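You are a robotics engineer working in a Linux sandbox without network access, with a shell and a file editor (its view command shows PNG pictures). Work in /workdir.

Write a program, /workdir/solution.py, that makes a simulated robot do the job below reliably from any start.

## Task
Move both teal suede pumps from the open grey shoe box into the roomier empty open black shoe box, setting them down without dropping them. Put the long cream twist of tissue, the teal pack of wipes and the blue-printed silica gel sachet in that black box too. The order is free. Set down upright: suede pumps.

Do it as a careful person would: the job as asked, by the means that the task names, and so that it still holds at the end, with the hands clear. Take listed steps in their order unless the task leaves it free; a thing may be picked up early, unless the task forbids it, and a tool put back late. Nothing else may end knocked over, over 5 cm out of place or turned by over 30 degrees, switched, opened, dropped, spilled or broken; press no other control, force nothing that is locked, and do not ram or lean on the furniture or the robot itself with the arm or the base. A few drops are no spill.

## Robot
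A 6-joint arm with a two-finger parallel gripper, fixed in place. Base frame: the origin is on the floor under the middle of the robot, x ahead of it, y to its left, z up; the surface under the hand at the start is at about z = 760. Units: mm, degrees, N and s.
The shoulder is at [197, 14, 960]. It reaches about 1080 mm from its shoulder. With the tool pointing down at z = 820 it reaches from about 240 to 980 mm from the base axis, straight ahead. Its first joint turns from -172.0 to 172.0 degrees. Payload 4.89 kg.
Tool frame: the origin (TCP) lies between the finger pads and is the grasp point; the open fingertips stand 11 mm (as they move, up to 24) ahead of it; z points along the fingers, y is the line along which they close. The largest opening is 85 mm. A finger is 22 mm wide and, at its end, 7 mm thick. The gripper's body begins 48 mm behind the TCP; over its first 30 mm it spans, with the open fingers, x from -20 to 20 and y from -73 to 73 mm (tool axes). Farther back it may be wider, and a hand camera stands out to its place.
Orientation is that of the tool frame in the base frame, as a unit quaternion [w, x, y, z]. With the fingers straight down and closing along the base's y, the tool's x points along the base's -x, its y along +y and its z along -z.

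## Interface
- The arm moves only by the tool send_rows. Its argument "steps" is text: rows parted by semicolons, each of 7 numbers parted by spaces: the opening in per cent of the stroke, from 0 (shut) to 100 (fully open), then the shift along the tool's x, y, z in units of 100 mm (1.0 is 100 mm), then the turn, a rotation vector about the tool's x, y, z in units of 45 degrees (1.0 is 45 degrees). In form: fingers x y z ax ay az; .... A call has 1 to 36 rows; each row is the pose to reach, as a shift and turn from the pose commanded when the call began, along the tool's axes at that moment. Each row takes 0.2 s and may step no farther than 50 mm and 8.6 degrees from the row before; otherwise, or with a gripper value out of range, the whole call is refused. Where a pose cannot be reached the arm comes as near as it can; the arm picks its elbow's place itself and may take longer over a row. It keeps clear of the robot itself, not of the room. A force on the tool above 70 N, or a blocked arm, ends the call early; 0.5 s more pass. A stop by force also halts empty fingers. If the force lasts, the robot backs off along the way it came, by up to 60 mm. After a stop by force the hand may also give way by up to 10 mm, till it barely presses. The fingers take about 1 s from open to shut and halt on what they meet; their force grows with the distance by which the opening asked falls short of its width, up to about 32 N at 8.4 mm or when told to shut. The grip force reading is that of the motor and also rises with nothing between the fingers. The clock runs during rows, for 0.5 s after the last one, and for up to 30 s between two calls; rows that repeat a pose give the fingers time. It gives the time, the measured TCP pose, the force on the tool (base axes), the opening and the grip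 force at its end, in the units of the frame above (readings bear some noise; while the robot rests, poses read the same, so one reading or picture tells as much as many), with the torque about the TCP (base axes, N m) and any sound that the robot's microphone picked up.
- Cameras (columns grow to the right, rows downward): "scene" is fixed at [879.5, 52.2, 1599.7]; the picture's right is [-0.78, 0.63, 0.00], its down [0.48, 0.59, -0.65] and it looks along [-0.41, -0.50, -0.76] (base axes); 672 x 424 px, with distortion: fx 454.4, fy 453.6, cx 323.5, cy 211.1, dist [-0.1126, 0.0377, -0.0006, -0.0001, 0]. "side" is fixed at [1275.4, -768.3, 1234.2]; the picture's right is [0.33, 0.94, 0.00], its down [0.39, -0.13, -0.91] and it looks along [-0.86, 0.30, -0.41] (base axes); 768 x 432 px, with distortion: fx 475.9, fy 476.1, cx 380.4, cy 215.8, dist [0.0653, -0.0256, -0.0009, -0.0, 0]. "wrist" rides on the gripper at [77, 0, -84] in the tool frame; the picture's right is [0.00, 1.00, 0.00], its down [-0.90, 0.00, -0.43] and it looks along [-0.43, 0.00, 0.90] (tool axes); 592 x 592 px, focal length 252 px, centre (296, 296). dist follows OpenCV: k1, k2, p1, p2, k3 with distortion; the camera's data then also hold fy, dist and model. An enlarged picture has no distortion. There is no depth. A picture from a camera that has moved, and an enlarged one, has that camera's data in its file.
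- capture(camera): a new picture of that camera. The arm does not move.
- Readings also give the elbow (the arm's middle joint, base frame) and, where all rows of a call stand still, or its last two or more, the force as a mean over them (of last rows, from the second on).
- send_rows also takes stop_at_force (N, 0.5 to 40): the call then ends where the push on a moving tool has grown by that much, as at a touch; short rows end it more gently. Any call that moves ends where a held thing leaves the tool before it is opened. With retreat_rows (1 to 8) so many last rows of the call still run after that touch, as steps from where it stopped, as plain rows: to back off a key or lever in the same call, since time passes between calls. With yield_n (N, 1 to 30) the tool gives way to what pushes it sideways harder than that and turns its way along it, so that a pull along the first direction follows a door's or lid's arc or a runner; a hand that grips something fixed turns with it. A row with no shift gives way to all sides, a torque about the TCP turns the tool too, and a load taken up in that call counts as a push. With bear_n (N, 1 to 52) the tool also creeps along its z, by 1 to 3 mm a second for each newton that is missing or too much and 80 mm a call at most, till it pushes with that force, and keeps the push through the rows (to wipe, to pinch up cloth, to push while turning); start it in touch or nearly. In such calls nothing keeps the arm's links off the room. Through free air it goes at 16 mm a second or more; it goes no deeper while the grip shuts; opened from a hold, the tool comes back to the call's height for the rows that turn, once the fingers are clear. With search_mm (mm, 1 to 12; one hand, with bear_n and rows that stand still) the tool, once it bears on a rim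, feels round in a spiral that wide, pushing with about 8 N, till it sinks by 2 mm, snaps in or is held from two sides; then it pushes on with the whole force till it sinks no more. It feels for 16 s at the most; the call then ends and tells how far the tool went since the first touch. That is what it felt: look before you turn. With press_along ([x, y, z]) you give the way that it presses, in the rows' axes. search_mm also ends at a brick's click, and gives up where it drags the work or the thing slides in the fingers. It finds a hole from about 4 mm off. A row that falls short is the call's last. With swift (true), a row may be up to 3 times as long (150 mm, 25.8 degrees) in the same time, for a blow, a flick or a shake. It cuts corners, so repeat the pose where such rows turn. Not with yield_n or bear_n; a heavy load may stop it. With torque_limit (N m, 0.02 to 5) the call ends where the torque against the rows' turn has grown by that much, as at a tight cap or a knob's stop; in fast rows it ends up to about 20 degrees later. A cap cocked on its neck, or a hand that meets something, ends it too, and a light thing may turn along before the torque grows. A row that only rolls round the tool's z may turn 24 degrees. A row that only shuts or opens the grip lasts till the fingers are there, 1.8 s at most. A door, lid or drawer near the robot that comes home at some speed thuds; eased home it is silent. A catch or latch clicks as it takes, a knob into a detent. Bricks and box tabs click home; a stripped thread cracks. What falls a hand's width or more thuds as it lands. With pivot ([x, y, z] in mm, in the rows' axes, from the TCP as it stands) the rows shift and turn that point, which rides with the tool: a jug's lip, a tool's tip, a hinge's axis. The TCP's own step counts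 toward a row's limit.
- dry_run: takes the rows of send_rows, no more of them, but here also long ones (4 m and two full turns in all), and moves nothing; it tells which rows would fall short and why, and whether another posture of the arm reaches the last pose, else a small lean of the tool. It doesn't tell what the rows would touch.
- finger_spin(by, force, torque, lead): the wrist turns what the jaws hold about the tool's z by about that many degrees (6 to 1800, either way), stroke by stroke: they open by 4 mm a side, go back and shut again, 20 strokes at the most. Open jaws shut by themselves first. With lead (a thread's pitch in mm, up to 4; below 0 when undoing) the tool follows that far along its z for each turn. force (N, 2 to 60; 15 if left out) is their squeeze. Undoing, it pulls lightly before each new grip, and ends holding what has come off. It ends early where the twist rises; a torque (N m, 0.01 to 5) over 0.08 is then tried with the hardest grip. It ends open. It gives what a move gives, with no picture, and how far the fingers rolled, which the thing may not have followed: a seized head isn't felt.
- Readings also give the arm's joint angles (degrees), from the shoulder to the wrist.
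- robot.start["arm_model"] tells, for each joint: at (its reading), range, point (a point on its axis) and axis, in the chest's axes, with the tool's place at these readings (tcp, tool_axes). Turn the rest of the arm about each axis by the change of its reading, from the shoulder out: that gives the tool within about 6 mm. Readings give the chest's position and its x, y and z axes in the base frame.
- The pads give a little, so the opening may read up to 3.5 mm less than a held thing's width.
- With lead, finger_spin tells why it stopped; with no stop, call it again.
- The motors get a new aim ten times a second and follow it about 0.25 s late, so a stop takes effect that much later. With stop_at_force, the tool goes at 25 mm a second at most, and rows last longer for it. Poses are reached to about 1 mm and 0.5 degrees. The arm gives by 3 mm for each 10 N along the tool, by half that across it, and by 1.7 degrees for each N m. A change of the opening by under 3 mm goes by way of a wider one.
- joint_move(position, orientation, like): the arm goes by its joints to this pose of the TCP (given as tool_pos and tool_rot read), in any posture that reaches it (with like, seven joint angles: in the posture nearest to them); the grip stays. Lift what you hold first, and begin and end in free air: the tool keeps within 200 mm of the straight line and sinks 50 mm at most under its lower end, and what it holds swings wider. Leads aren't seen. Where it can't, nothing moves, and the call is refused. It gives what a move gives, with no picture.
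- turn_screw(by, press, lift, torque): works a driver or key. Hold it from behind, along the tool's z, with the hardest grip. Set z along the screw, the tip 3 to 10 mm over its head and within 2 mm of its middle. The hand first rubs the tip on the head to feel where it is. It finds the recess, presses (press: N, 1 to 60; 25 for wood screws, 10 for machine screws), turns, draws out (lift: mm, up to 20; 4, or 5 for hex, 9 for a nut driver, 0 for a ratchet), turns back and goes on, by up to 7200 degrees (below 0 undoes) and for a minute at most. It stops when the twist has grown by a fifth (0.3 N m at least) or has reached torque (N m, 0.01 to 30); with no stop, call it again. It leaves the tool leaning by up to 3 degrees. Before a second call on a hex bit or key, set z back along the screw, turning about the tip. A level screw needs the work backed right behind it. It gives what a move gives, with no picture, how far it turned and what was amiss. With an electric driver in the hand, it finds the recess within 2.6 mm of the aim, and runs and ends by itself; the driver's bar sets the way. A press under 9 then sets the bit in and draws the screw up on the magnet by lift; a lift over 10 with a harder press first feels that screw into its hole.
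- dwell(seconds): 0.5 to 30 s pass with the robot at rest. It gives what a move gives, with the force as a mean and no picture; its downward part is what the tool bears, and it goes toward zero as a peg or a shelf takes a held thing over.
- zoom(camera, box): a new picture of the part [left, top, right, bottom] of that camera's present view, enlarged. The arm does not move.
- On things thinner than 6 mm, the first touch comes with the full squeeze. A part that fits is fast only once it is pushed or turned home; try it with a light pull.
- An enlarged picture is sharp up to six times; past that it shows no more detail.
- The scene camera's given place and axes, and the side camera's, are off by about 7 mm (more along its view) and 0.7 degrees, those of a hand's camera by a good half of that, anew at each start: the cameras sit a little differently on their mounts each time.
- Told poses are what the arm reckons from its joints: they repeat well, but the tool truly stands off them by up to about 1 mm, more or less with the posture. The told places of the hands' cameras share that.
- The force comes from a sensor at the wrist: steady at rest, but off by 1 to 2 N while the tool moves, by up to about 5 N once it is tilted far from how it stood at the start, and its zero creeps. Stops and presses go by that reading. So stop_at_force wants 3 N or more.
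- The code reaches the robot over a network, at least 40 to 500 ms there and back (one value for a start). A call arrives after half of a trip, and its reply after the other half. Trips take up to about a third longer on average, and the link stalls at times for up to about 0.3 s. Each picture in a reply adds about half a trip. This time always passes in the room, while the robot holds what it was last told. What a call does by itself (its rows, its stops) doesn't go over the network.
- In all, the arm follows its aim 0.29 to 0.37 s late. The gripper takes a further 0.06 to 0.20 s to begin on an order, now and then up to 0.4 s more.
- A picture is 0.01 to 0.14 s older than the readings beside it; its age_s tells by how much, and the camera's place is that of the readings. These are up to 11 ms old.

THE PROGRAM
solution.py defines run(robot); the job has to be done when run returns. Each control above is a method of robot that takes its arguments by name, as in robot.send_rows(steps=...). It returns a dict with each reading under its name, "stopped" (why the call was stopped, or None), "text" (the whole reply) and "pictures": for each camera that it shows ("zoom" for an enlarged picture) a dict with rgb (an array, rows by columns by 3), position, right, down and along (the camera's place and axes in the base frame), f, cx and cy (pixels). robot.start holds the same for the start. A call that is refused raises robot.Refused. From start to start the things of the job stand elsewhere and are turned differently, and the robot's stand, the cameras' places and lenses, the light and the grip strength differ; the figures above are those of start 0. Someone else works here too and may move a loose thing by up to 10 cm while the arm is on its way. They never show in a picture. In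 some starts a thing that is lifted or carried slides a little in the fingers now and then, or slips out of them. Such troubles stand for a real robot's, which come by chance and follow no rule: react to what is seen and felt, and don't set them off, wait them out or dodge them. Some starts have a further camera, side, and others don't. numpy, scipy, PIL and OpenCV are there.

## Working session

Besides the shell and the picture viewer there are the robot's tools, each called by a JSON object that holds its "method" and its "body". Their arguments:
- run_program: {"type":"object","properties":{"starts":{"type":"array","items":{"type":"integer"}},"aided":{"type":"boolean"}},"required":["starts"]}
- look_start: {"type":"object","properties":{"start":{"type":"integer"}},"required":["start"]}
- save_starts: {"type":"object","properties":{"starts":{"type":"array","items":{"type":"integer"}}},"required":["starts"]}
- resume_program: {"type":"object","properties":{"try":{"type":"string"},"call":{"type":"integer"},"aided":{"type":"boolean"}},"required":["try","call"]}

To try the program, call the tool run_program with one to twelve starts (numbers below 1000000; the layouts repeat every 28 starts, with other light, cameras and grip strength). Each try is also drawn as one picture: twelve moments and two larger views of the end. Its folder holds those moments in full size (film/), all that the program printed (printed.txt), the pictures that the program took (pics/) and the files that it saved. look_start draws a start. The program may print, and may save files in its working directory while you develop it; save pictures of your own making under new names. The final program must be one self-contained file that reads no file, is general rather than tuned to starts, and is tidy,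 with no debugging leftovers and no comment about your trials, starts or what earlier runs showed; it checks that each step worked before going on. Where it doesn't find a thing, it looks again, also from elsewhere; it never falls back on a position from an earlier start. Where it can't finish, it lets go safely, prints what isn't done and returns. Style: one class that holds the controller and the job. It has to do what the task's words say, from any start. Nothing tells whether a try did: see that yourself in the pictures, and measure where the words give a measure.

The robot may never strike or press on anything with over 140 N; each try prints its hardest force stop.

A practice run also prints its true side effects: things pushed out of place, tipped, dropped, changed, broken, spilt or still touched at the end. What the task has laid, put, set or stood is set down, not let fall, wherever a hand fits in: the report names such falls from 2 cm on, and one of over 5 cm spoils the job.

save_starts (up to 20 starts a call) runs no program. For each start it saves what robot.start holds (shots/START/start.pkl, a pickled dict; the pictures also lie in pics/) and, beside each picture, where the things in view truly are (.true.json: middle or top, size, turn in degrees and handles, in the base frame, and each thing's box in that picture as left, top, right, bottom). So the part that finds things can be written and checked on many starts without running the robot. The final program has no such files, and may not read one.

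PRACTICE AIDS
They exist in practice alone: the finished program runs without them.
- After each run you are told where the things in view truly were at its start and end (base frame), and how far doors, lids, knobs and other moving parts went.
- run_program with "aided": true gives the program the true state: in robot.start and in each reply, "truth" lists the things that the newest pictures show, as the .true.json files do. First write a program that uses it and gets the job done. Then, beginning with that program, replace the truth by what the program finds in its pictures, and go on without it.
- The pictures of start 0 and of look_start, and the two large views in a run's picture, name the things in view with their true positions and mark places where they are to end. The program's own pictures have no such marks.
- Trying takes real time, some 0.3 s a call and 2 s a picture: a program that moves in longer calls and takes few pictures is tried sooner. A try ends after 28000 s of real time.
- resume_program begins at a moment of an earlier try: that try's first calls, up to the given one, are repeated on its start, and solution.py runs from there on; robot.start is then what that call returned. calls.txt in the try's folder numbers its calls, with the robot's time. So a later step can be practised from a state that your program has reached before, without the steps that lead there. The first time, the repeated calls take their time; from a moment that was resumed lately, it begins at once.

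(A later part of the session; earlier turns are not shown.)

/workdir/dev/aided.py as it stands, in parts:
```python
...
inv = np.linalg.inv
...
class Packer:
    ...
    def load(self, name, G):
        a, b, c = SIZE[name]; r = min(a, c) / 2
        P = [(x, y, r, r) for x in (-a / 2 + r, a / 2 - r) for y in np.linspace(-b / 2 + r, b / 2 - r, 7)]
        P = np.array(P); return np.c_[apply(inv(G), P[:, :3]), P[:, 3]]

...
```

```bash
cd /workdir && ls && ls dev runs && cat dev/aided.py
```

```text
dev
pics
runs
shots
solution.py
start0
dev:
aided.py
armov.py
ba.py
base.py
camvar.py
common.py
ex1.py
ex2.py
ex3.py
gr.py
logtile.py
m_scene0.png
m_scene1.png
m_scene2.png
m_side0.png
m_side1.png
m_side2.png
m_wrist0.png
m_wrist1.png
m_wrist2.png
mont.py
ov.py
plantest.py
show.sh
summ.py
t.png
tile.py
tri.py

runs:
003_start0
004_start6
005_start6
006_start0
007_start0
008_start0
009_start1
009_start12
009_start14
009_start2
009_start26
009_start3
009_start7
009_start9
import itertools, pickle
import numpy as np
from scipy.spatial.transform import Rotation

X, Y, Z = np.eye(3)
TABLE, FLOOR, RIM = 760.0, 762.0, 857.0
BLACK, GREY = (183.0, 283.0), (134.0, 281.0)
SIZE = {'tissue': (33, 160, 34), 'wipes': (66, 94, 26), 'sachet': (34, 36, 4), 'left': (72, 251, 81), 'right': (72, 251, 81)}
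NAMES = {'left suede pump': 'left', 'right suede pump': 'right', 'tissue twist': 'tissue', 'sealed wipes pack': 'wipes', 'silica gel sachet': 'sachet', 'leather pump box': 'black'}

def turn(axis, degrees):
    T = np.eye(4); T[:3, :3] = Rotation.from_rotvec(np.multiply(axis, degrees), degrees=True).as_matrix(); return T
def shift(x, y, z):
    T = np.eye(4); T[:3, 3] = x, y, z; return T
def flat(x, y, z, yaw): return shift(x, y, z) @ turn(Z, yaw)
def apply(T, P): return np.asarray(P) @ T[:3, :3].T + T[:3, 3]
def wrap(a): return (a + 180) % 360 - 180
inv = np.linalg.inv
DOWN = turn(Y, 180)
def tip_length(w): return np.sqrt(57.5 ** 2 - (w / 2 - 5.5) ** 2) - 33

def hand_spheres(w):
    tip, h = tip_length(w), w / 2
    low, high = np.array([h + 25.5, tip - 47]), np.array([57.5 + w / 14, -64 - w / 3.6])
    out = []
    for s, e in itertools.product((-1, 1), repeat=2):
        out += [(7.5 * e, s * (h + 3.5), tip - 3.5, 3.5)]
        out += [(4 * e, s * (h + 7), tip - d, 7) for d in (14, 26, 38)]
        out += [(9 * e, s * y, z, 6.5) for y, z in np.linspace(low, high, 5)]
    out += [(-42, y, z, 14) for y in (-6, 6) for z in (-93, -110)]
    out += [(81, y, -100, 18) for y in (-10, 10)] + [(55, 0, -112, 10)]
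    out += [(0, 0, -66, 21)] + [(0, y, -112, 16) for y in (-24, 24)] + [(x, 0, -112, 14) for x in (-24, 24)]
    out += [(0, 0, z, 41) for z in (-140, -175, -210, -245, -270)]
    return np.array(out, float)

class Trouble(Exception): pass

class Packer:
    def __init__(self, robot):
        self.robot, self.state, self.opening = robot, robot.start, 85.0
        self.known = {}; self.log = []; self.held = None
        m = robot.start['arm_model']; P = np.array(m['point']) + robot.start['chest position']; A = np.array(m['axis'])
        self.pivot = P[0]; tcp = np.array(m['tcp']) + robot.start['chest position']
        self.tool_length = (tcp - P[5]) @ A[6]
        self.wrist_link = abs((P[6] - P[5]) @ A[5])
        self.offset = (P[5] - P[0]) @ A[1]; self.wrist_offset = (P[5] - P[4]) @ A[1]
        self.upper, self.fore = (np.linalg.norm(np.cross(P[b] - P[a], A[1])) for a, b in ((1, 3), (3, 4)))
        self.note(robot.start)

    def note(self, r):
        for t in r.get('truth', []):
            n = NAMES.get(t['name'], 'grey' if t['name'] == 'shoe box' and t['size'][0] < 140 else None)
            if n:
                T = flat(*t['centre'][:2], t['foot_top_z'][0], t['yaw'] + (90 if n in ('tissue', 'wipes') else 0))
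                self.known[n] = T; self.known[n + '_t'] = t

    def pose(self):
        w, x, y, z = self.state['tool_rot']; T = shift(*self.state['tool_pos'])
        T[:3, :3] = Rotation.from_quat([x, y, z, w]).as_matrix(); return T

    def arm(self, T):
        w = T[:3, 3] - self.tool_length * T[:3, 2] - self.pivot
        swing = np.arctan2(w[1], w[0]) - np.arcsin(min(1, self.offset / np.hypot(*w[:2])))
        out = np.array([np.cos(swing), np.sin(swing), 0]); side = np.cross(Z, out)
        link = np.cross(T[:3, 2], side); link /= np.linalg.norm(link)
        wrist = w - self.wrist_link * link
        span = np.hypot(wrist @ out, wrist[2])
        rise = np.arctan2(wrist[2], wrist @ out) + np.arccos(np.clip((span ** 2 + self.upper ** 2 - self.fore ** 2) / (2 * span * self.upper), -1, 1))
        end = wrist - self.wrist_offset * side
        elbow = self.upper * (np.cos(rise) * out + np.sin(rise) * Z)
        pts = np.array([wrist, wrist + 25 * side, wrist - 60 * side, end - 18 * side, *np.linspace(end, elbow, 6)]) + self.pivot
        roll = np.degrees(np.arctan2(link @ T[:3, 1], -link @ T[:3, 0]))
        spare = min(self.upper + self.fore - span, (wrist @ out) - 130)
        return spare, roll, np.c_[pts, np.full(len(pts), 44)]

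    def blocks(self, skip=()):
        out = []
        for n, (a, b) in (('black', BLACK), ('grey', GREY)):
            if n in self.known:
                T = self.known[n]
                for s in (-1, 1):
                    out.append((T @ shift(s * (a / 2 - 2), 0, 48.5), (2, b / 2, 48.5)))
                    out.append((T @ shift(0, s * (b / 2 - 2), 48.5), (a / 2, 2, 48.5)))
        for n in ('tissue', 'wipes'):
            if n in self.known and n not in skip: out.append((self.known[n] @ shift(0, 0, SIZE[n][2] / 2), np.array(SIZE[n]) / 2))
        o = self.origin
        for x, y, top in ((320, -874, 1119), (308, -884, 1029), (923, -282, 940), (1065, -140, 1030)):
            out.append((flat(x + o[0], y + o[1], (top + 760) / 2, -135), (95, 145, (top - 760) / 2)))
        out.append((flat(813 + o[0], -694 + o[1], 823, 0), (25, 25, 63)))
        return out

    def clearance(self, T, w, blocks, load=None):
        S = hand_spheres(w)
        if load is not None: S = np.vstack([S, load])
        S = np.vstack([np.c_[apply(T, S[:, :3]), S[:, 3]], self.arm(T)[2]])
        best = 1e3
        for B, half in blocks:
            q = np.abs((S[:, :3] - B[:3, 3]) @ B[:3, :3]) - half
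            best = min(best, (np.linalg.norm(np.maximum(q, 0), axis=1) + np.minimum(q.max(1), 0) - S[:, 3]).min())
        return best

    def reachable(self, T, margin=6):
        spare, roll, _ = self.arm(T); return spare > margin and abs(roll) < 168

    # motion
    def send(self, poses, **kw):
        for k in range(0, len(poses), 36):
            here = inv(self.pose()); rows = []
            for T in poses[k:k + 36]:
                D = here @ T
                rows.append([min(100, self.opening / .85), *D[:3, 3] / 100, *Rotation.from_matrix(D[:3, :3]).as_rotvec(degrees=True) / 45])
            self.state = r = self.robot.send_rows(steps=';'.join(' '.join(f'{v:.4f}' for v in row) for row in rows), **kw)
            extra = [l for l in r['text'].split('\n') if not l.startswith(('time', 'tool_', 'ft_force:', 'wrist_t', 'grip_', 'joint', 'elbow', 'chest'))]
            print('   ', r['time'], np.round(poses[k:k + 36][-1][:3, 3], 1), '->', r['tool_pos'], 'F', r['ft_force'], 'w', r['grip_width'], r['grip_force'], 'q6 %.0f/%.0f' % (r['joint angles'][6], self.arm(self.pose())[1]), r['stopped'] or '', extra or '')
            if r['stopped']: return r['stopped']

    def split(self, T):
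        z = T[:3, 2]; axis = np.cross(-Z, z); s = np.linalg.norm(axis)
        lean = axis / max(s, 1e-9) * np.degrees(np.arctan2(s, -z[2]))
        L = turn(-lean, 1) @ T
        d = T[:3, 3] - self.pivot; az = np.degrees(np.arctan2(d[1], d[0]))
        yaw = az - 10 + wrap(np.degrees(np.arctan2(-L[1, 0], -L[0, 0])) - az + 10)
        return np.array([np.hypot(*d[:2]), az, T[2, 3], yaw, *(turn(Z, -yaw)[:3, :3] @ lean)[:2]])

    def join(self, v):
        a = np.radians(v[1])
        return flat(self.pivot[0] + v[0] * np.cos(a), self.pivot[1] + v[0] * np.sin(a), v[2], v[3]) @ turn([v[4], v[5], 0], 1) @ DOWN

    def route(self, keys, pace, spin=8):
        V = np.array(keys); D = np.diff(V, axis=0)
        r = np.maximum(V[1:, 0], V[:-1, 0])
        n = np.maximum(np.sqrt(D[:, 0] ** 2 + (r * np.radians(D[:, 1])) ** 2 + D[:, 2] ** 2) / pace, (abs(D[:, 3]) + np.hypot(D[:, 4], D[:, 5])) / spin)
        out = []
        for a, b, m in zip(V, V[1:], n):
            if m < 0.02: continue
            m = int(np.ceil(m)) + 2
            v = np.minimum(1, np.minimum(np.arange(1, m + 1), np.arange(m, 0, -1)) / 2.0)
            out += [self.join(a + (b - a) * s) for s in np.cumsum(v) / v.sum()]
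        return out

    def travel(self, T, load=None):
        a, b = self.split(self.pose()), self.split(T); blocks = self.blocks(skip=[self.held]); best = None
        for radius, height in [(None, None)] + [(r, h) for h in (0, 1000, 1060) for r in (800, 700, 600, 500)]:
            keys = [a, b]
            if radius:
                mid = [v.copy() for v in keys]
                for v in mid: v[0] = min(v[0], radius); v[2] = max(v[2], height)
                keys = [a, *mid, b]
            path = self.route(keys, *((45, 8) if load is None else (28, 6)))
            if not path: return
            if not all(self.reachable(P, 2) for P in path): continue
            c = [self.clearance(P, self.opening, blocks, load) for P in path]
            need = min(25, c[0] - 1, c[-1] - 1)
            if best is None or min(c) > best[0]: best = min(c), path
            if min(c) >= need: break
        if best is None or best[0] < 0: raise Trouble(f'no free way {best and best[0]}')
        if self.send(best[1]): raise Trouble('stopped on the way')

    def line(self, T, pace, **kw):
        A = self.pose(); D = inv(A) @ T; rv = Rotation.from_matrix(D[:3, :3]).as_rotvec(degrees=True)
        n = int(np.ceil(max(np.linalg.norm(D[:3, 3]) / pace, np.linalg.norm(rv) / 6, 1)))
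        return self.send([A @ shift(*D[:3, 3] * s) @ turn(rv, s) for s in np.arange(1, n + 1) / n], **kw)

    def grip(self, w, rows=1):
        self.opening = w; return self.send([self.pose()] * rows)

    def look(self, tag='', *names):
        r = self.robot.capture(camera='wrist'); self.note(r)
        self.log.append((tag, self.pose(), r)); pickle.dump(self.log, open('log.pkl', 'wb'))
        for t in r['truth']:
            if NAMES.get(t['name']) in names: print('  T', tag, t['name'], t['centre'], t['yaw'], t['tilt'], t['foot_top_z'])

    def polar(self, r, az, z, yaw, pitch=0):
        return self.join([r, az, z, yaw, 0, -pitch])

    def viewpoint(self, P, dist, yaw):
        d = P[:2] - self.pivot[:2]; az = np.degrees(np.arctan2(d[1], d[0])); blocks = self.blocks()
        for lean in range(0, 45, 5):
            T = shift(*P) @ turn(Z, az - 8) @ turn(Y, -lean) @ turn(Z, yaw - az + 8) @ DOWN @ shift(-77, 0, 84 - dist)
            if self.reachable(T, 10) and self.clearance(T, 85, blocks) > 25: return T

    def view(self, tag, name, dist, yaw):
        P = self.known[name][:3, 3] * (1, 1, 0) + (0, 0, 810)
        T = self.viewpoint(P, dist, yaw)
        if T is None: print('no view', tag); return
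        self.opening = 85; self.travel(T); self.look(tag)

    # job
    def grasps(self, name):
        out = []
        if name in ('left', 'right'):
            x = -31 if name == 'left' else -20
            for lean, flip in itertools.product((0, 10, 15, 20, 25, 30, -10), (0, 180)):
                tipz = 44 + 11 * np.sin(np.radians(abs(lean)))
                G = shift(x, -86 - lean / 6, tipz) @ turn(X, -lean) @ turn(Z, 90 + flip) @ DOWN @ shift(0, 0, -24.5)
                out.append((G, 26, 7, abs(lean) / 5))
        else:
            w = SIZE[name][0]; low = {'tissue': 6, 'wipes': 6, 'sachet': 0.5}[name]
            for yaw, lean in itertools.product((90, 270) if name != 'sachet' else (0, 90, 180, 270), (0, 10, -10) if name != 'sachet' else (0,)):
                G = shift(0, 0, low + 11 * np.sin(np.radians(abs(lean)))) @ turn(Z, yaw) @ turn(Y, lean) @ DOWN @ shift(0, 0, -tip_length(w))
                out.append((G, min(85, w + 20), w, abs(lean) / 5))
        return out

    def frames(self):
        B = self.known['black'] @ shift(0, 0, 2)
        if self.toe is None: return [B, B @ turn(Z, 180)]
        return [B if B[:3, 1] @ self.toe > 0 else B @ turn(Z, 180)]

    def goals(self, name):
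        out = []
        for B in self.frames():
            if name == 'left': out.append(B @ shift(38, 0, 0))
            if name == 'right': out.append(B @ flat(-38, 0, 0, 180))
            if name == 'sachet': out += [B @ flat(33, -45, 0, a) for a in (0, 90, 180, 270)] + [B @ flat(-43, 45, 0, a) for a in (0, 90, 180, 270)]
            if name == 'tissue': out += [B @ shift(32.5, -38, 30) @ turn(Y, -r) @ turn(X, -15) @ turn(Z, a) for a in (0, 180) for r in (0, 8)]
            if name == 'wipes': out += [B @ flat(-25, 0, 30, a) for a in (90, 270)]
        return out

    def above(self, T, name, bottom):
        return shift(0, 0, RIM + 22 - bottom) @ T

    def rate(self, T, w, name, bottom, blocks):
        up = self.above(T, name, bottom)
        if not (self.reachable(T) and self.reachable(up)): return -1e3
        return min(12, *(self.clearance(shift(0, 0, h) @ T, w, blocks) for h in np.linspace(0, up[2, 3] - T[2, 3], 6))) - max(0, 20 - self.arm(up)[0]) / 4 - max(0, abs(self.arm(T)[1]) - 90) / 40

    def best_goal(self, name, G, w):
        blocks = self.blocks(skip=[name, 'tissue'])
        return max(((self.rate(g @ G, w + 10, name, g[2, 3], blocks), g) for g in self.goals(name)), key=lambda e: e[0])

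    def plan(self, name):
        T = self.known[name]; blocks = self.blocks(skip=[name]); out = []
        for G, wide, w, cost in self.grasps(name):
            a = self.rate(T @ G, wide, name, T[2, 3], blocks)
            if a < -100: continue
            b, goal = self.best_goal(name, G, w)
            out.append((min(a, b) + .3 * max(a, b) - cost, a, b, cost, G, wide, w))
        best = max(out, key=lambda e: e[0]); print('plan', name, np.round(best[:4], 1))
        if best[1] < 0 or best[2] < -5: raise Trouble('no room')
        return best[4:]

    def load(self, name, G):
        a, b, c = SIZE[name]; r = min(a, c) / 2
        P = [(x, y, r, r) for x in (-a / 2 + r, a / 2 - r) for y in np.linspace(-b / 2 + r, b / 2 - r, 7)]
        P = np.array(P); return np.c_[apply(inv(G), P[:, :3]), P[:, 3]]

    def move(self, name):
        G, wide, w = self.plan(name); T = self.known[name]
        self.travel(self.above(T @ G, name, T[2, 3] - 10)); self.look('over', name)
        if np.linalg.norm(self.known[name][:3, 3] - T[:3, 3]) > 2: print('MOVED'); return False
        self.grip(wide)
        self.line(shift(0, 0, 45) @ T @ G, 20)
        if name == 'sachet':
            self.line(shift(0, 0, 3) @ T @ G, 5, stop_at_force=5)
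            self.line(shift(0, 0, -9) @ T @ G, 1, stop_at_force=3)
            self.line(shift(0, 0, tip_length(w) - tip_length(wide) + .5) @ self.pose(), 5)
        else: self.line(T @ G, 5, stop_at_force=5)
        self.grip(0); self.look('shut', name)
        self.held = name
        if self.line(self.above(T @ G, name, T[2, 3]), 12): raise Trouble('lift')
        self.look('up', name)
        s, goal = self.best_goal(name, G, w)
        self.opening = 0
        self.travel(self.above(goal @ G, name, goal[2, 3]), self.load(name, G)); self.look('arrived', name, 'black')
        s, goal = self.best_goal(name, G, w); print('goal', goal[:3, 3].round(1), round(np.degrees(np.arctan2(goal[1, 0], goal[0, 0]))), s)
        self.line(self.above(goal @ G, name, goal[2, 3]), 20)
        self.line(shift(0, 0, 16) @ goal @ G, 5, stop_at_force=6)
        self.line(shift(0, 0, -15) @ goal @ G, 1.5, stop_at_force=6 if name in ('left', 'right') else 3)
        print('contact at', (self.pose() @ inv(G))[2, 3] - goal[2, 3])
        self.look('down', name)
        self.grip(w + (16 if name in ('left', 'right') else 10)); self.held = None
        if name == 'left': self.toe = goal[:3, 1]
        self.line(self.above(goal @ G, name, goal[2, 3]), 12)
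        self.look('left', name)
        return True

    def run(self):
        self.toe = None
        self.origin = self.known['left'][:2, 3] - (572, -668)
        self.log.append(('start', self.pose(), self.robot.start))
        for k, v in enumerate([(560, -62, 1160, -62), (600, -18, 1160, -18), (600, -35, 1100, 45), (560, -42, 1100, -130), (720, -42, 1130, -42, 15)]):
            self.travel(self.polar(*v)); self.look('s%d' % k)
        self.view('grey0', 'grey', 300, -40); self.view('grey1', 'grey', 300, -130)
        self.view('black0', 'black', 330, -35)
        for name in ('sachet', 'left', 'right', 'tissue', 'wipes'):
            print('=====', name)
            if name in ('right', 'tissue'): self.view('black_' + name, 'black', 330, -35)
            for _ in range(3):
                try:
                    if self.move(name): break
                except Trouble as e:
                    print('TROUBLE', name, e); self.robot.dwell(seconds=1); self.look('trouble', name)
                    self.note(self.robot.capture(camera='scene')); print(self.known[name + '_t'])
                    if self.held: return
                    break
        self.opening = 85
        self.view('end', 'black', 330, -35)

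def run(robot):
    Packer(robot).run()
```

```bash
cd /workdir && cat dev/common.py dev/ba.py dev/logtile.py dev/tile.py dev/show.sh; grep -l -i -E "MOVED|TROUBLE" runs/009_*/printed.txt; ls runs/009_start1; cat runs/009_start1/printed.txt | head -80
```

```text
import numpy as np, cv2, pickle, json, glob
from scipy.spatial.transform import Rotation as Rot
np.set_printoptions(precision=2,suppress=True,linewidth=160)
def qR(q): return Rot.from_quat([q[1],q[2],q[3],q[0]]).as_matrix()
def proj(c,P):
    P=np.atleast_2d(P)-c['position']
    X=P@np.array([c['right'],c['down'],c['along']]).T
    x=X[:,0]/X[:,2]; y=X[:,1]/X[:,2]
    if c.get('dist') is not None:
        k1,k2,p1,p2,k3=c['dist']; r2=x*x+y*y; k=1+k1*r2+k2*r2**2+k3*r2**3
        x,y=x*k+2*p1*x*y+p2*(r2+2*x*x),y*k+p1*(r2+2*y*y)+2*p2*x*y
    return np.c_[c['f']*x+c['cx'],c.get('fy',c['f'])*y+c['cy']]
def start(s): return pickle.load(open(f'/workdir/shots/{s}/start.pkl','rb'))
def truth(s):
    th={}
    for f in glob.glob(f'/workdir/shots/{s}/pics/*.true.json'):
        for t in json.load(open(f))['things']: th.setdefault(t['name'],t)
    return th
from common import *
from scipy.optimize import least_squares
import itertools
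def camR(c): 
    U,_,V=np.linalg.svd(np.array([c['right'],c['down'],c['along']]).T); return U@V
def correct(c,x):
    R=camR(c); R2=R@Rot.from_rotvec(x[3:6],degrees=True).as_matrix()
    return dict(c,position=c['position']+R@x[:3],right=R2[:,0],down=R2[:,1],along=R2[:,2])
def rays(c,uv,off=0.0):
    d=np.c_[(uv[:,0]+off-c['cx'])/c['f'],(uv[:,1]+off-c['cy'])/c['f'],np.ones(len(uv))]@np.array([c['right'],c['down'],c['along']])
    return d/np.linalg.norm(d,axis=1,keepdims=True)
def feats(c):
    g=cv2.cvtColor(c['rgb'],cv2.COLOR_RGB2GRAY)
    g=cv2.createCLAHE(3,(4,4)).apply(g)
    m=np.zeros(g.shape,np.uint8); m[:int(c['cy']+c['f']*0.13)]=255
    k,d=cv2.SIFT_create(contrastThreshold=0.015,enable_precise_upscale=True).detectAndCompute(g,m)
    return np.array([p.pt for p in k]),d
def gap(a,b,ua,ub):
    da,db=rays(a,ua),rays(b,ub); n=np.cross(da,db); s=np.linalg.norm(n,axis=1); w=b['position']-a['position']
    ta=np.cross(w,db).__mul__(n).sum(1)/s**2; tb=np.cross(w,da).__mul__(n).sum(1)/s**2
    P=(a['position']+da*ta[:,None]+b['position']+db*tb[:,None])/2
    return (n@w)/s/np.hypot(ta,tb)*252,P,s
def calib(cams,verbose=True):
    F=[feats(c) for c in cams]; M=[]
    for i,j in itertools.combinations(range(len(cams)),2):
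        m=[a for a,b in cv2.BFMatcher().knnMatch(F[i][1],F[j][1],k=2) if a.distance<0.8*b.distance]
        if not m: continue
        ua=F[i][0][[a.queryIdx for a in m]]; ub=F[j][0][[a.trainIdx for a in m]]
        e,P,s=gap(cams[i],cams[j],ua,ub); ok=(abs(e)<12)&(P[:,2]>700)&(P[:,2]<1000)&(s>0.1)
        if ok.sum()>5: M.append((i,j,ua[ok],ub[ok]))
    def res(x):
        cc=[correct(c,x) for c in cams]
        return np.concatenate([gap(cc[i],cc[j],a,b)[0] for i,j,a,b in M]+[x/[6,6,8,.6,.6,.6]*.3])
    x=np.zeros(6)
    for fs in (3,1,.4): r=least_squares(res,x,loss='cauchy',f_scale=fs); x=r.x
    cc=[correct(c,x) for c in cams]
    z=np.concatenate([gap(cc[i],cc[j],a,b)[1][:,2] for i,j,a,b in M]); z=z[abs(z-760)<12]
    if verbose: print(x,len(r.fun),np.median(abs(r.fun)),'z',np.median(z),len(z))
    return x
if __name__=='__main__':
    log=pickle.load(open('/workdir/runs/004_start6/log.pkl','rb'))
    cams={n:list(r['pictures'].values())[0] for n,p,r in log}
    calib([cams[k] for k in ['s0','s1','s2','s3','s4']])
    calib([cams[k] for k in ['s0','s1','s3']])
    calib([cams[k] for k in cams if k[0]!='s' and k[-1]!='z'])
    calib([cams[k] for k in cams if k[-1]!='z'])
    calib([cams[k] for k in cams if k[-1]=='z'])
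    print(calib([cams[k] for k in cams]))
import sys; from common import *
log=pickle.load(open(sys.argv[1]+'/log.pkl','rb')); size=int(sys.argv[2]); cols=int(sys.argv[3])
sel=sys.argv[4:]; ims=[]
for i,(n,T,r) in enumerate(log):
    if sel and not(str(i) in sel or n in sel): continue
    im=list(r['pictures'].values())[0]['rgb'][:,:,::-1]; k=size/max(im.shape); im=cv2.resize(im,None,fx=k,fy=k,interpolation=cv2.INTER_AREA)
    im=cv2.copyMakeBorder(im,0,size-im.shape[0],0,size-im.shape[1],0)
    cv2.putText(im,f'{i} {n}',(5,18),0,0.6,(0,255,255),1); ims.append(im)
while len(ims)%cols: ims.append(np.zeros_like(ims[0]))
cv2.imwrite('/workdir/dev/t.png',np.vstack([np.hstack(ims[i:i+cols]) for i in range(0,len(ims),cols)]))
import sys, cv2, numpy as np
out=sys.argv[1]; cols=int(sys.argv[2]); size=int(sys.argv[3])
ims=[]
for f in sys.argv[4:]:
    im=cv2.imread(f); k=size/max(im.shape[:2]); im=cv2.resize(im,None,fx=k,fy=k,interpolation=cv2.INTER_CUBIC if k>1 else cv2.INTER_AREA)
    cv2.putText(im,f.split('/')[-1][:-4],(5,20),0,0.6,(0,255,255),1); ims.append(im)
h=max(i.shape[0] for i in ims); w=max(i.shape[1] for i in ims)
ims=[cv2.copyMakeBorder(i,0,h-i.shape[0],0,w-i.shape[1],0) for i in ims]
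while len(ims)%cols: ims.append(np.zeros_like(ims[0]))
cv2.imwrite(out,np.vstack([np.hstack(ims[i:i+cols]) for i in range(0,len(ims),cols)]))
#!/bin/bash
sed -e 's/\["stopped in row.*//; s/: the force on the tool changed by as much.*/ TOUCH/; s/\[.mean force: /mf/; s/ suede pump//; s/q6 [-0-9]*\/[-0-9]*//; s/  */ /g' $1/printed.txt | cut -c1-${2:-170}
calls.txt
film
film.png
log.pkl
pics
printed.txt
solution.py
    2.7 [ 322.8 -494.6 1160. ] -> [322.1, -494.7, 1160.0] F [0.3, -0.4, 0.1] w 85.1 0.0 q6 -14/-14  
    6.2 [ 630.5 -185.5 1160. ] -> [631.0, -185.5, 1160.2] F [0.7, -1.1, 0.2] w 85.1 0.0 q6 -13/-13  
    9.1 [ 551.4 -344.2 1100. ] -> [551.8, -344.2, 1099.6] F [0.1, 0.2, 0.7] w 85.1 0.2 q6 -93/-93  
    14.9 [ 476.1 -374.8 1100. ] -> [475.8, -374.3, 1100.4] F [0.0, 0.8, -0.4] w 85.1 0.0 q6 74/75  
    18.8 [ 595.  -481.9 1130. ] -> [595.8, -481.7, 1130.0] F [0.2, -0.2, -0.2] w 85.1 0.0 q6 -12/-12  
    21.6 [ 563.2 -744.3 1034.8] -> [560.8, -743.9, 1034.4] F [0.5, 0.3, 0.1] w 85.1 0.0 q6 -24/-24  
    25.5 [ 462.7 -771.7 1028.1] -> [463.5, -772.1, 1028.9] F [0.3, 0.4, -0.4] w 85.1 0.0 q6 59/59  
    29.5 [ 697.1 -496.2 1056. ] -> [696.6, -495.3, 1054.4] F [0.2, -0.3, -0.3] w 85.1 0.0 q6 -12/-12  
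===== sachet
plan sachet [15.6 12.  12.   0. ]
    34.3 [ 636.  -177.   912.8] -> [635.3, -177.1, 914.0] F [0.6, -0.5, -0.3] w 85.1 0.0 q6 86/86  
  T over silica gel sachet [636.0, -177.0, 762.0] 64.0 0 [760.0, 764.0]
    36.0 [ 635.3 -177.1  914. ] -> [635.4, -177.3, 914.1] F [0.8, -0.3, -0.1] w 54.4 0.2 q6 86/86  ['mean force: [0.49, -0.16, -0.11]']
    37.7 [ 636.  -177.   828.8] -> [637.0, -177.2, 828.4] F [0.5, -0.5, 0.2] w 54.4 0.0 q6 86/86  
    40.2 [ 636.  -177.   786.8] -> [635.6, -176.0, 787.2] F [0.1, 0.2, 0.8] w 54.4 0.0 q6 86/86  
    42.8 [ 636.  -177.   774.8] -> [636.2, -177.0, 780.2] F [0.4, -0.3, 1.0] w 54.4 0.1 q6 86/86 stopped in row 10: the force on the tool changed by as much as was asked; the commanded pose now lies on the row's line, as far along as the tool got ["stopped in row 10: the force on the tool changed by as much as was asked; the commanded pose now lies on the row's line, as far along as the tool got"]
    43.7 [ 636.2 -177.   783.7] -> [636.1, -177.2, 783.9] F [0.0, -0.2, 0.2] w 54.4 0.1 q6 86/86  
    45.2 [ 636.1 -177.2  783.9] -> [636.0, -177.3, 784.1] F [0.5, -0.1, 0.0] w 36.0 41.8 q6 86/86  ['mean force: [0.34, -0.22, -0.04]']
  T shut silica gel sachet [636.0, -177.0, 762.0] 64.0 0 [760.0, 764.0]
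    48.2 [ 636.  -177.   902.8] -> [635.6, -176.6, 902.4] F [0.7, -0.2, -0.2] w 36.0 41.7 q6 86/86  
  T up silica gel sachet [636.0, -176.0, 881.0] 64.0 1 [878.0, 883.0]
    54.6 [ 632.2 -389.8  902.8] -> [633.1, -390.2, 903.2] F [0.5, 0.5, 0.3] w 36.0 41.5 q6 -3/-3  
  T arrived leather pump box [634.0, -452.0, 809.0] -42.0 0 [760.0, 857.0]
  T arrived silica gel sachet [633.0, -390.0, 881.0] 138.0 1 [879.0, 884.0]
goal [ 632.2 -389.8  762. ] 138 12.0
    55.8 [ 632.2 -389.8  902.8] -> [632.9, -389.4, 903.5] F [-0.1, -0.1, 0.4] w 36.0 42.2 q6 -3/-4  
    60.7 [ 632.2 -389.8  801.8] -> [631.2, -390.0, 800.9] F [0.2, 0.0, 0.2] w 36.0 41.2 q6 -3/-3  
    63.9 [ 632.2 -389.8  770.8] -> [631.0, -390.3, 786.4] F [-0.1, 0.0, 0.3] w 36.0 41.4 q6 -3/-3 stopped in row 13: the force on the tool changed by as much as was asked; the commanded pose now lies on the row's line, as far along as the tool got ["stopped in row 13: the force on the tool changed by as much as was asked; the commanded pose now lies on the row's line, as far along as the tool got"]
contact at 0.5622129770464426
  T down silica gel sachet [630.0, -390.0, 765.0] 138.0 1 [762.0, 767.0]
    65.2 [ 631.  -390.3  786.4] -> [632.0, -389.6, 786.6] F [0.0, 0.1, 0.1] w 43.6 0.0 q6 -3/-3  ['mean force: [-0.02, 0.19, 0.25]']
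    68.0 [ 632.2 -389.8  902.8] -> [631.0, -390.1, 902.4] F [0.6, -0.3, 0.1] w 43.6 0.1 q6 -4/-4  
  T left silica gel sachet [631.0, -389.0, 764.0] 138.0 0 [762.0, 766.0]
===== left
plan left [11.  10.4 12.   3. ]
    71.4 [ 582.7 -778.   959.5] -> [583.5, -778.1, 959.6] F [0.1, 0.2, -1.2] w 43.6 0.1 q6 -28/-28  
  T over left suede pump [537.0, -703.0, 803.0] 52.0 0 [762.0, 844.0]
    72.8 [ 583.5 -778.1  959.6] -> [583.5, -778.1, 959.7] F [0.3, 0.5, -0.3] w 25.6 0.1 q6 -28/-28  ['mean force: [0.23, 0.54, -0.42]']
    74.5 [ 582.7 -778.   877.5] -> [582.7, -778.9, 878.5] F [1.2, 0.2, -0.6] w 25.6 0.1 q6 -27/-27  
    77.2 [ 582.7 -778.   832.5] -> [582.3, -777.7, 832.0] F [0.5, 0.6, -0.5] w 25.6 0.1 q6 -27/-27  
    78.7 [ 582.3 -777.7  832. ] -> [582.2, -777.7, 832.5] F [-0.7, -0.3, 0.4] w 6.8 41.8 q6 -27/-27  ['mean force: [-0.35, -0.01, -0.18]']
  T shut left suede pump [538.0, -703.0, 804.0] 51.0 1 [762.0, 846.0]
    81.7 [ 582.7 -778.   949.5] -> [583.7, -777.9, 948.8] F [0.7, 0.2, -2.8] w 6.8 41.3 q6 -27/-27  
  T up left suede pump [540.0, -704.0, 917.0] 50.0 3 [873.0, 962.0]
    88.8 [ 584.2 -517.7  949.5] -> [583.8, -517.5, 948.6] F [0.7, -0.4, -0.9] w 6.8 41.6 q6 81/81  
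  T arrived left suede pump [660.0, -478.0, 917.0] -43.0 4 [872.0, 962.0]
  T arrived leather pump box [634.0, -452.0, 809.0] -42.0 0 [760.0, 857.0]
goal [ 662.2 -477.4  762. ] -42 12.0
    90.1 [ 584.2 -517.7  949.5] -> [583.6, -517.5, 949.1] F [1.1, 0.5, -1.3] w 6.8 41.7 q6 81/81  
    95.0 [ 584.2 -517.7  848.5] -> [584.6, -518.3, 848.9] F [0.5, 0.1, -1.3] w 6.8 41.6 q6 82/82  
    98.4 [ 584.2 -517.7  817.5] -> [584.4, -518.0, 832.8] F [0.6, 0.0, 1.0] w 6.8 41.0 q6 82/82 stopped in row 14: the force on the tool changed by as much as was asked; the commanded pose now lies on the row's line, as far along as the tool got ["stopped in row 14: the force on the tool changed by as much as was asked; the commanded pose now lies on the row's line, as far along as the tool got"]
contact at 1.1935462679538205
  T down left suede pump [662.0, -479.0, 804.0] -43.0 2 [761.0, 846.0]
    99.9 [ 584.4 -518.   832.8] -> [584.6, -517.8, 833.1] F [0.2, 0.2, 0.3] w 22.9 0.0 q6 82/82  ['mean force: [0.47, 0.07, 0.66]']
    102.6 [ 584.2 -517.7  949.5] -> [583.7, -517.7, 949.2] F [0.0, 0.3, 0.6] w 22.9 0.1 q6 82/82  
  T left left suede pump [662.0, -479.0, 803.0] -43.0 0 [762.0, 844.0]
===== right
    107.0 [ 698.1 -496.2 1056. ] -> [697.8, -495.9, 1056.6] F [0.2, 0.6, 0.2] w 85.1 0.1 q6 -13/-13  
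plan right [ 6.7  3.1 12.   0. ]
    113.1 [ 451.5 -684.3  957.5] -> [451.5, -684.7, 956.2] F [0.9, 0.5, 0.3] w 85.1 0.1 q6 148/148  
  T over right suede pump [507.0, -753.0, 803.0] -128.0 0 [762.0, 844.0]
    115.0 [ 451.5 -684.7  956.2] -> [451.6, -684.6, 956.4] F [0.5, -0.6, 0.6] w 26.5 0.0 q6 148/148  ['mean force: [0.59, -0.36, 0.44]']
    116.7 [ 451.5 -684.3  875.5] -> [452.2, -684.3, 875.0] F [0.6, 0.2, 0.8] w 26.5 0.1 q6 148/148  
    119.3 [ 451.5 -684.3  830.5] -> [451.4, -684.2, 831.0] F [0.4, 0.6, 0.7] w 26.5 0.2 q6 148/148  
    120.8 [ 451.4 -684.2  831. ] -> [451.0, -683.9, 831.1] F [0.8, -0.4, 1.1] w 6.8 41.4 q6 148/148  ['mean force: [0.65, -0.04, 0.54]']
  T shut right suede pump [506.0, -753.0, 803.0] -128.0 0 [762.0, 844.0]
    123.7 [ 451.5 -684.3  947.5] -> [451.5, -684.9, 946.9] F [0.5, -0.1, -2.0] w 6.8 41.6 q6 148/148  
  T up right suede pump [506.0, -754.0, 918.0] -129.0 1 [876.0, 960.0]
    132.2 [ 627.1 -482.7 1000. ] -> [626.5, -482.3, 999.6] F [-0.1, 0.0, -1.5] w 6.8 41.2 q6 -15/-15  
    136.8 [ 679.2 -376.   947.5] -> [679.3, -376.1, 947.2] F [-0.2, 0.1, -1.5] w 6.8 41.0 q6 -90/-90  
  T arrived right suede pump [607.0, -426.0, 919.0] 138.0 1 [877.0, 961.0]
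  T arrived leather pump box [635.0, -452.0, 809.0] -42.0 0 [760.0, 857.0]
goal [ 606.8 -426.6  762. ] 138 12.0
    137.9 [ 679.2 -376.   947.5] -> [679.3, -376.1, 947.4] F [0.1, -0.2, -1.5] w 6.8 40.9 q6 -90/-90  
    142.8 [ 679.2 -376.   846.5] -> [678.1, -376.3, 846.6] F [0.2, -0.2, -1.5] w 6.8 40.8 q6 -90/-90  
    146.2 [ 679.2 -376.   815.5] -> [679.3, -376.4, 831.7] F [0.1, 0.1, -0.7] w 6.8 41.2 q6 -90/-90 stopped in row 14: the force on the tool changed by as much as was asked; the commanded pose now lies on the row's line, as far along as the tool got ["stopped in row 14: the force on the tool changed by as much as was asked; the commanded pose now lies on the row's line, as far along as the tool got"]
contact at 1.5475638492133612
  T down right suede pump [606.0, -426.0, 804.0] 137.0 1 [762.0, 845.0]
    147.8 [ 679.3 -376.4  831.7] -> [679.4, -376.4, 831.6] F [0.1, 0.4, 0.5] w 22.9 0.0 q6 -90/-90  ['mean force: [0.5, 0.5, 0.47]']
    150.5 [ 679.2 -376.   947.5] -> [678.0, -375.9, 946.9] F [0.3, 0.4, 0.3] w 22.9 0.0 q6 -90/-90  
```

```bash
cd /workdir/dev && python logtile.py ../runs/009_start1 480 4 start s0 s1 s2 s3 s4 grey0 grey1 black0 black_right black_tissue end
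```

```text
(no output)
```

View /workdir/dev/t.png

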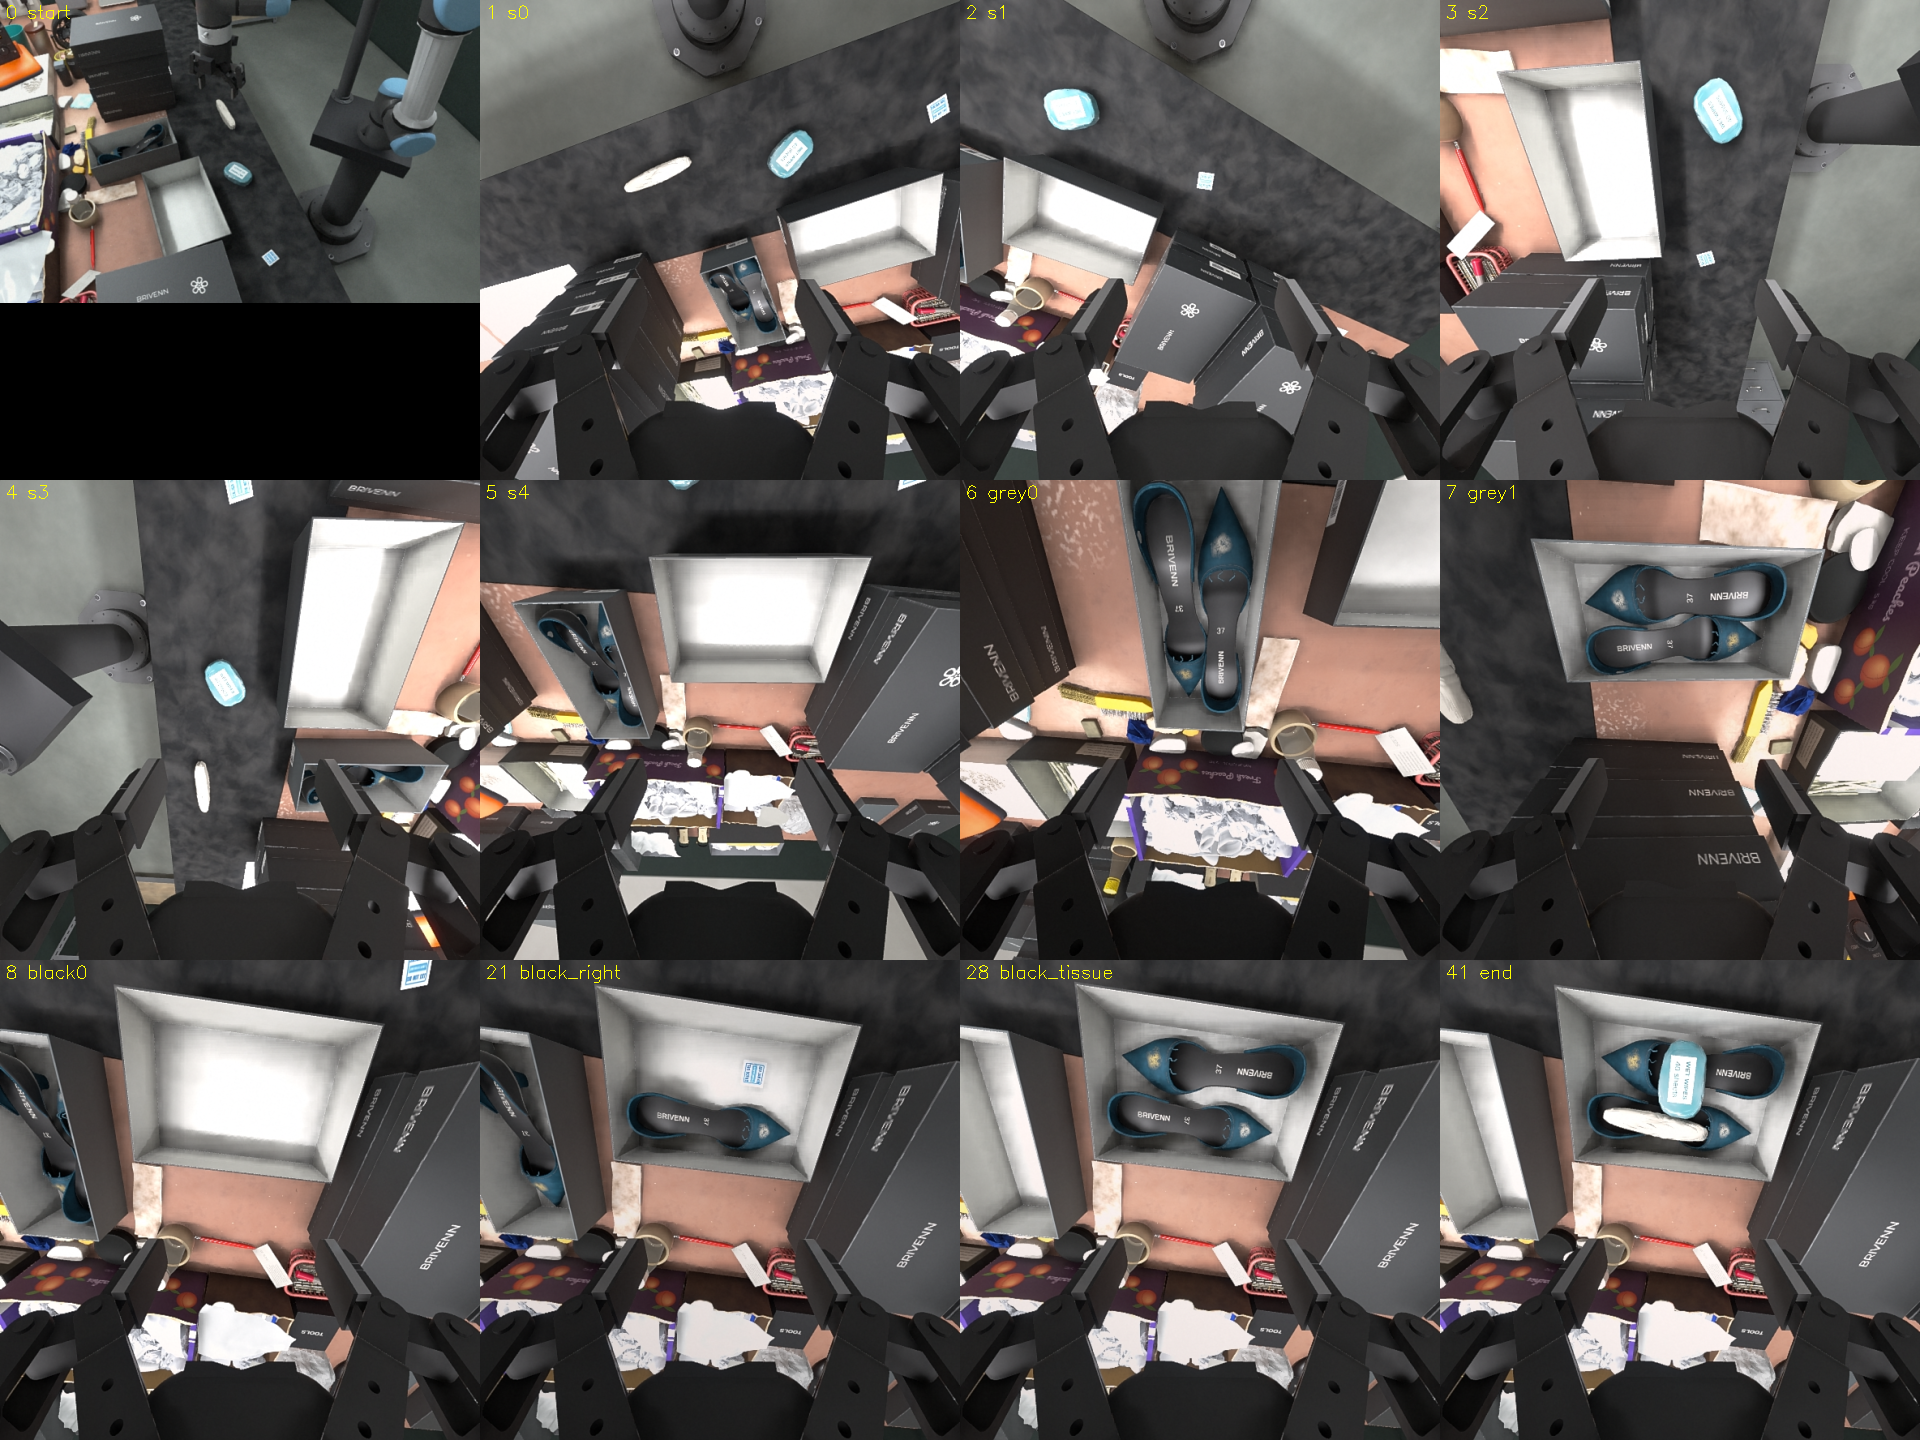

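```bash
cd /workdir/dev && cat > dist.py <<'E'
import sys; from common import *
for run in sys.argv[1:]:
    log=pickle.load(open(run+'/log.pkl','rb'))
    last={}; print(run)
    for i,(n,T,r) in enumerate(log):
        for t in r.get('truth',[]):
            key=t['name']+str(round(t['size'][0]))
            c=np.array(t['centre'],float)
            if key in last:
                d=np.linalg.norm(c-last[key][0])
                if d>4 and n not in('up','arrived','down','left'): print('  ',i,n,key,last[key][0],'->',c,'last seen',last[key][1])
            last[key]=(c,i)
    # in-hand slides
    for i,(n,T,r) in enumerate(log):
        if n=='shut':
            ts=[{t['name']:t for t in log[j][2]['truth']} for j in (i,i+1,i+2)]
            for name in ts[0]:
                if all(name in t for t in ts) and ts[1][name]['centre'][2]-ts[0][name]['centre'][2]>30:
                    L=[(np.linalg.inv(log[j][1])@np.r_[ts[j-i][name]['centre'],1])[:3] for j in (i,i+1,i+2)]
                    print('   ',name,L[1]-L[0],L[2]-L[1],[t[name]['tilt'] for t in ts],[log[j][2]['grip_width'] for j in (i,i+1,i+2)])
E
python dist.py ../runs/009_*
```

```text
../runs/009_start1Traceback (most recent call last):
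  File "/workdir/dev/dist.py", line 8, in <module>
    c=np.array(t['centre'],float)
               ~^^^^^^^^^^
KeyError: 'centre'
```

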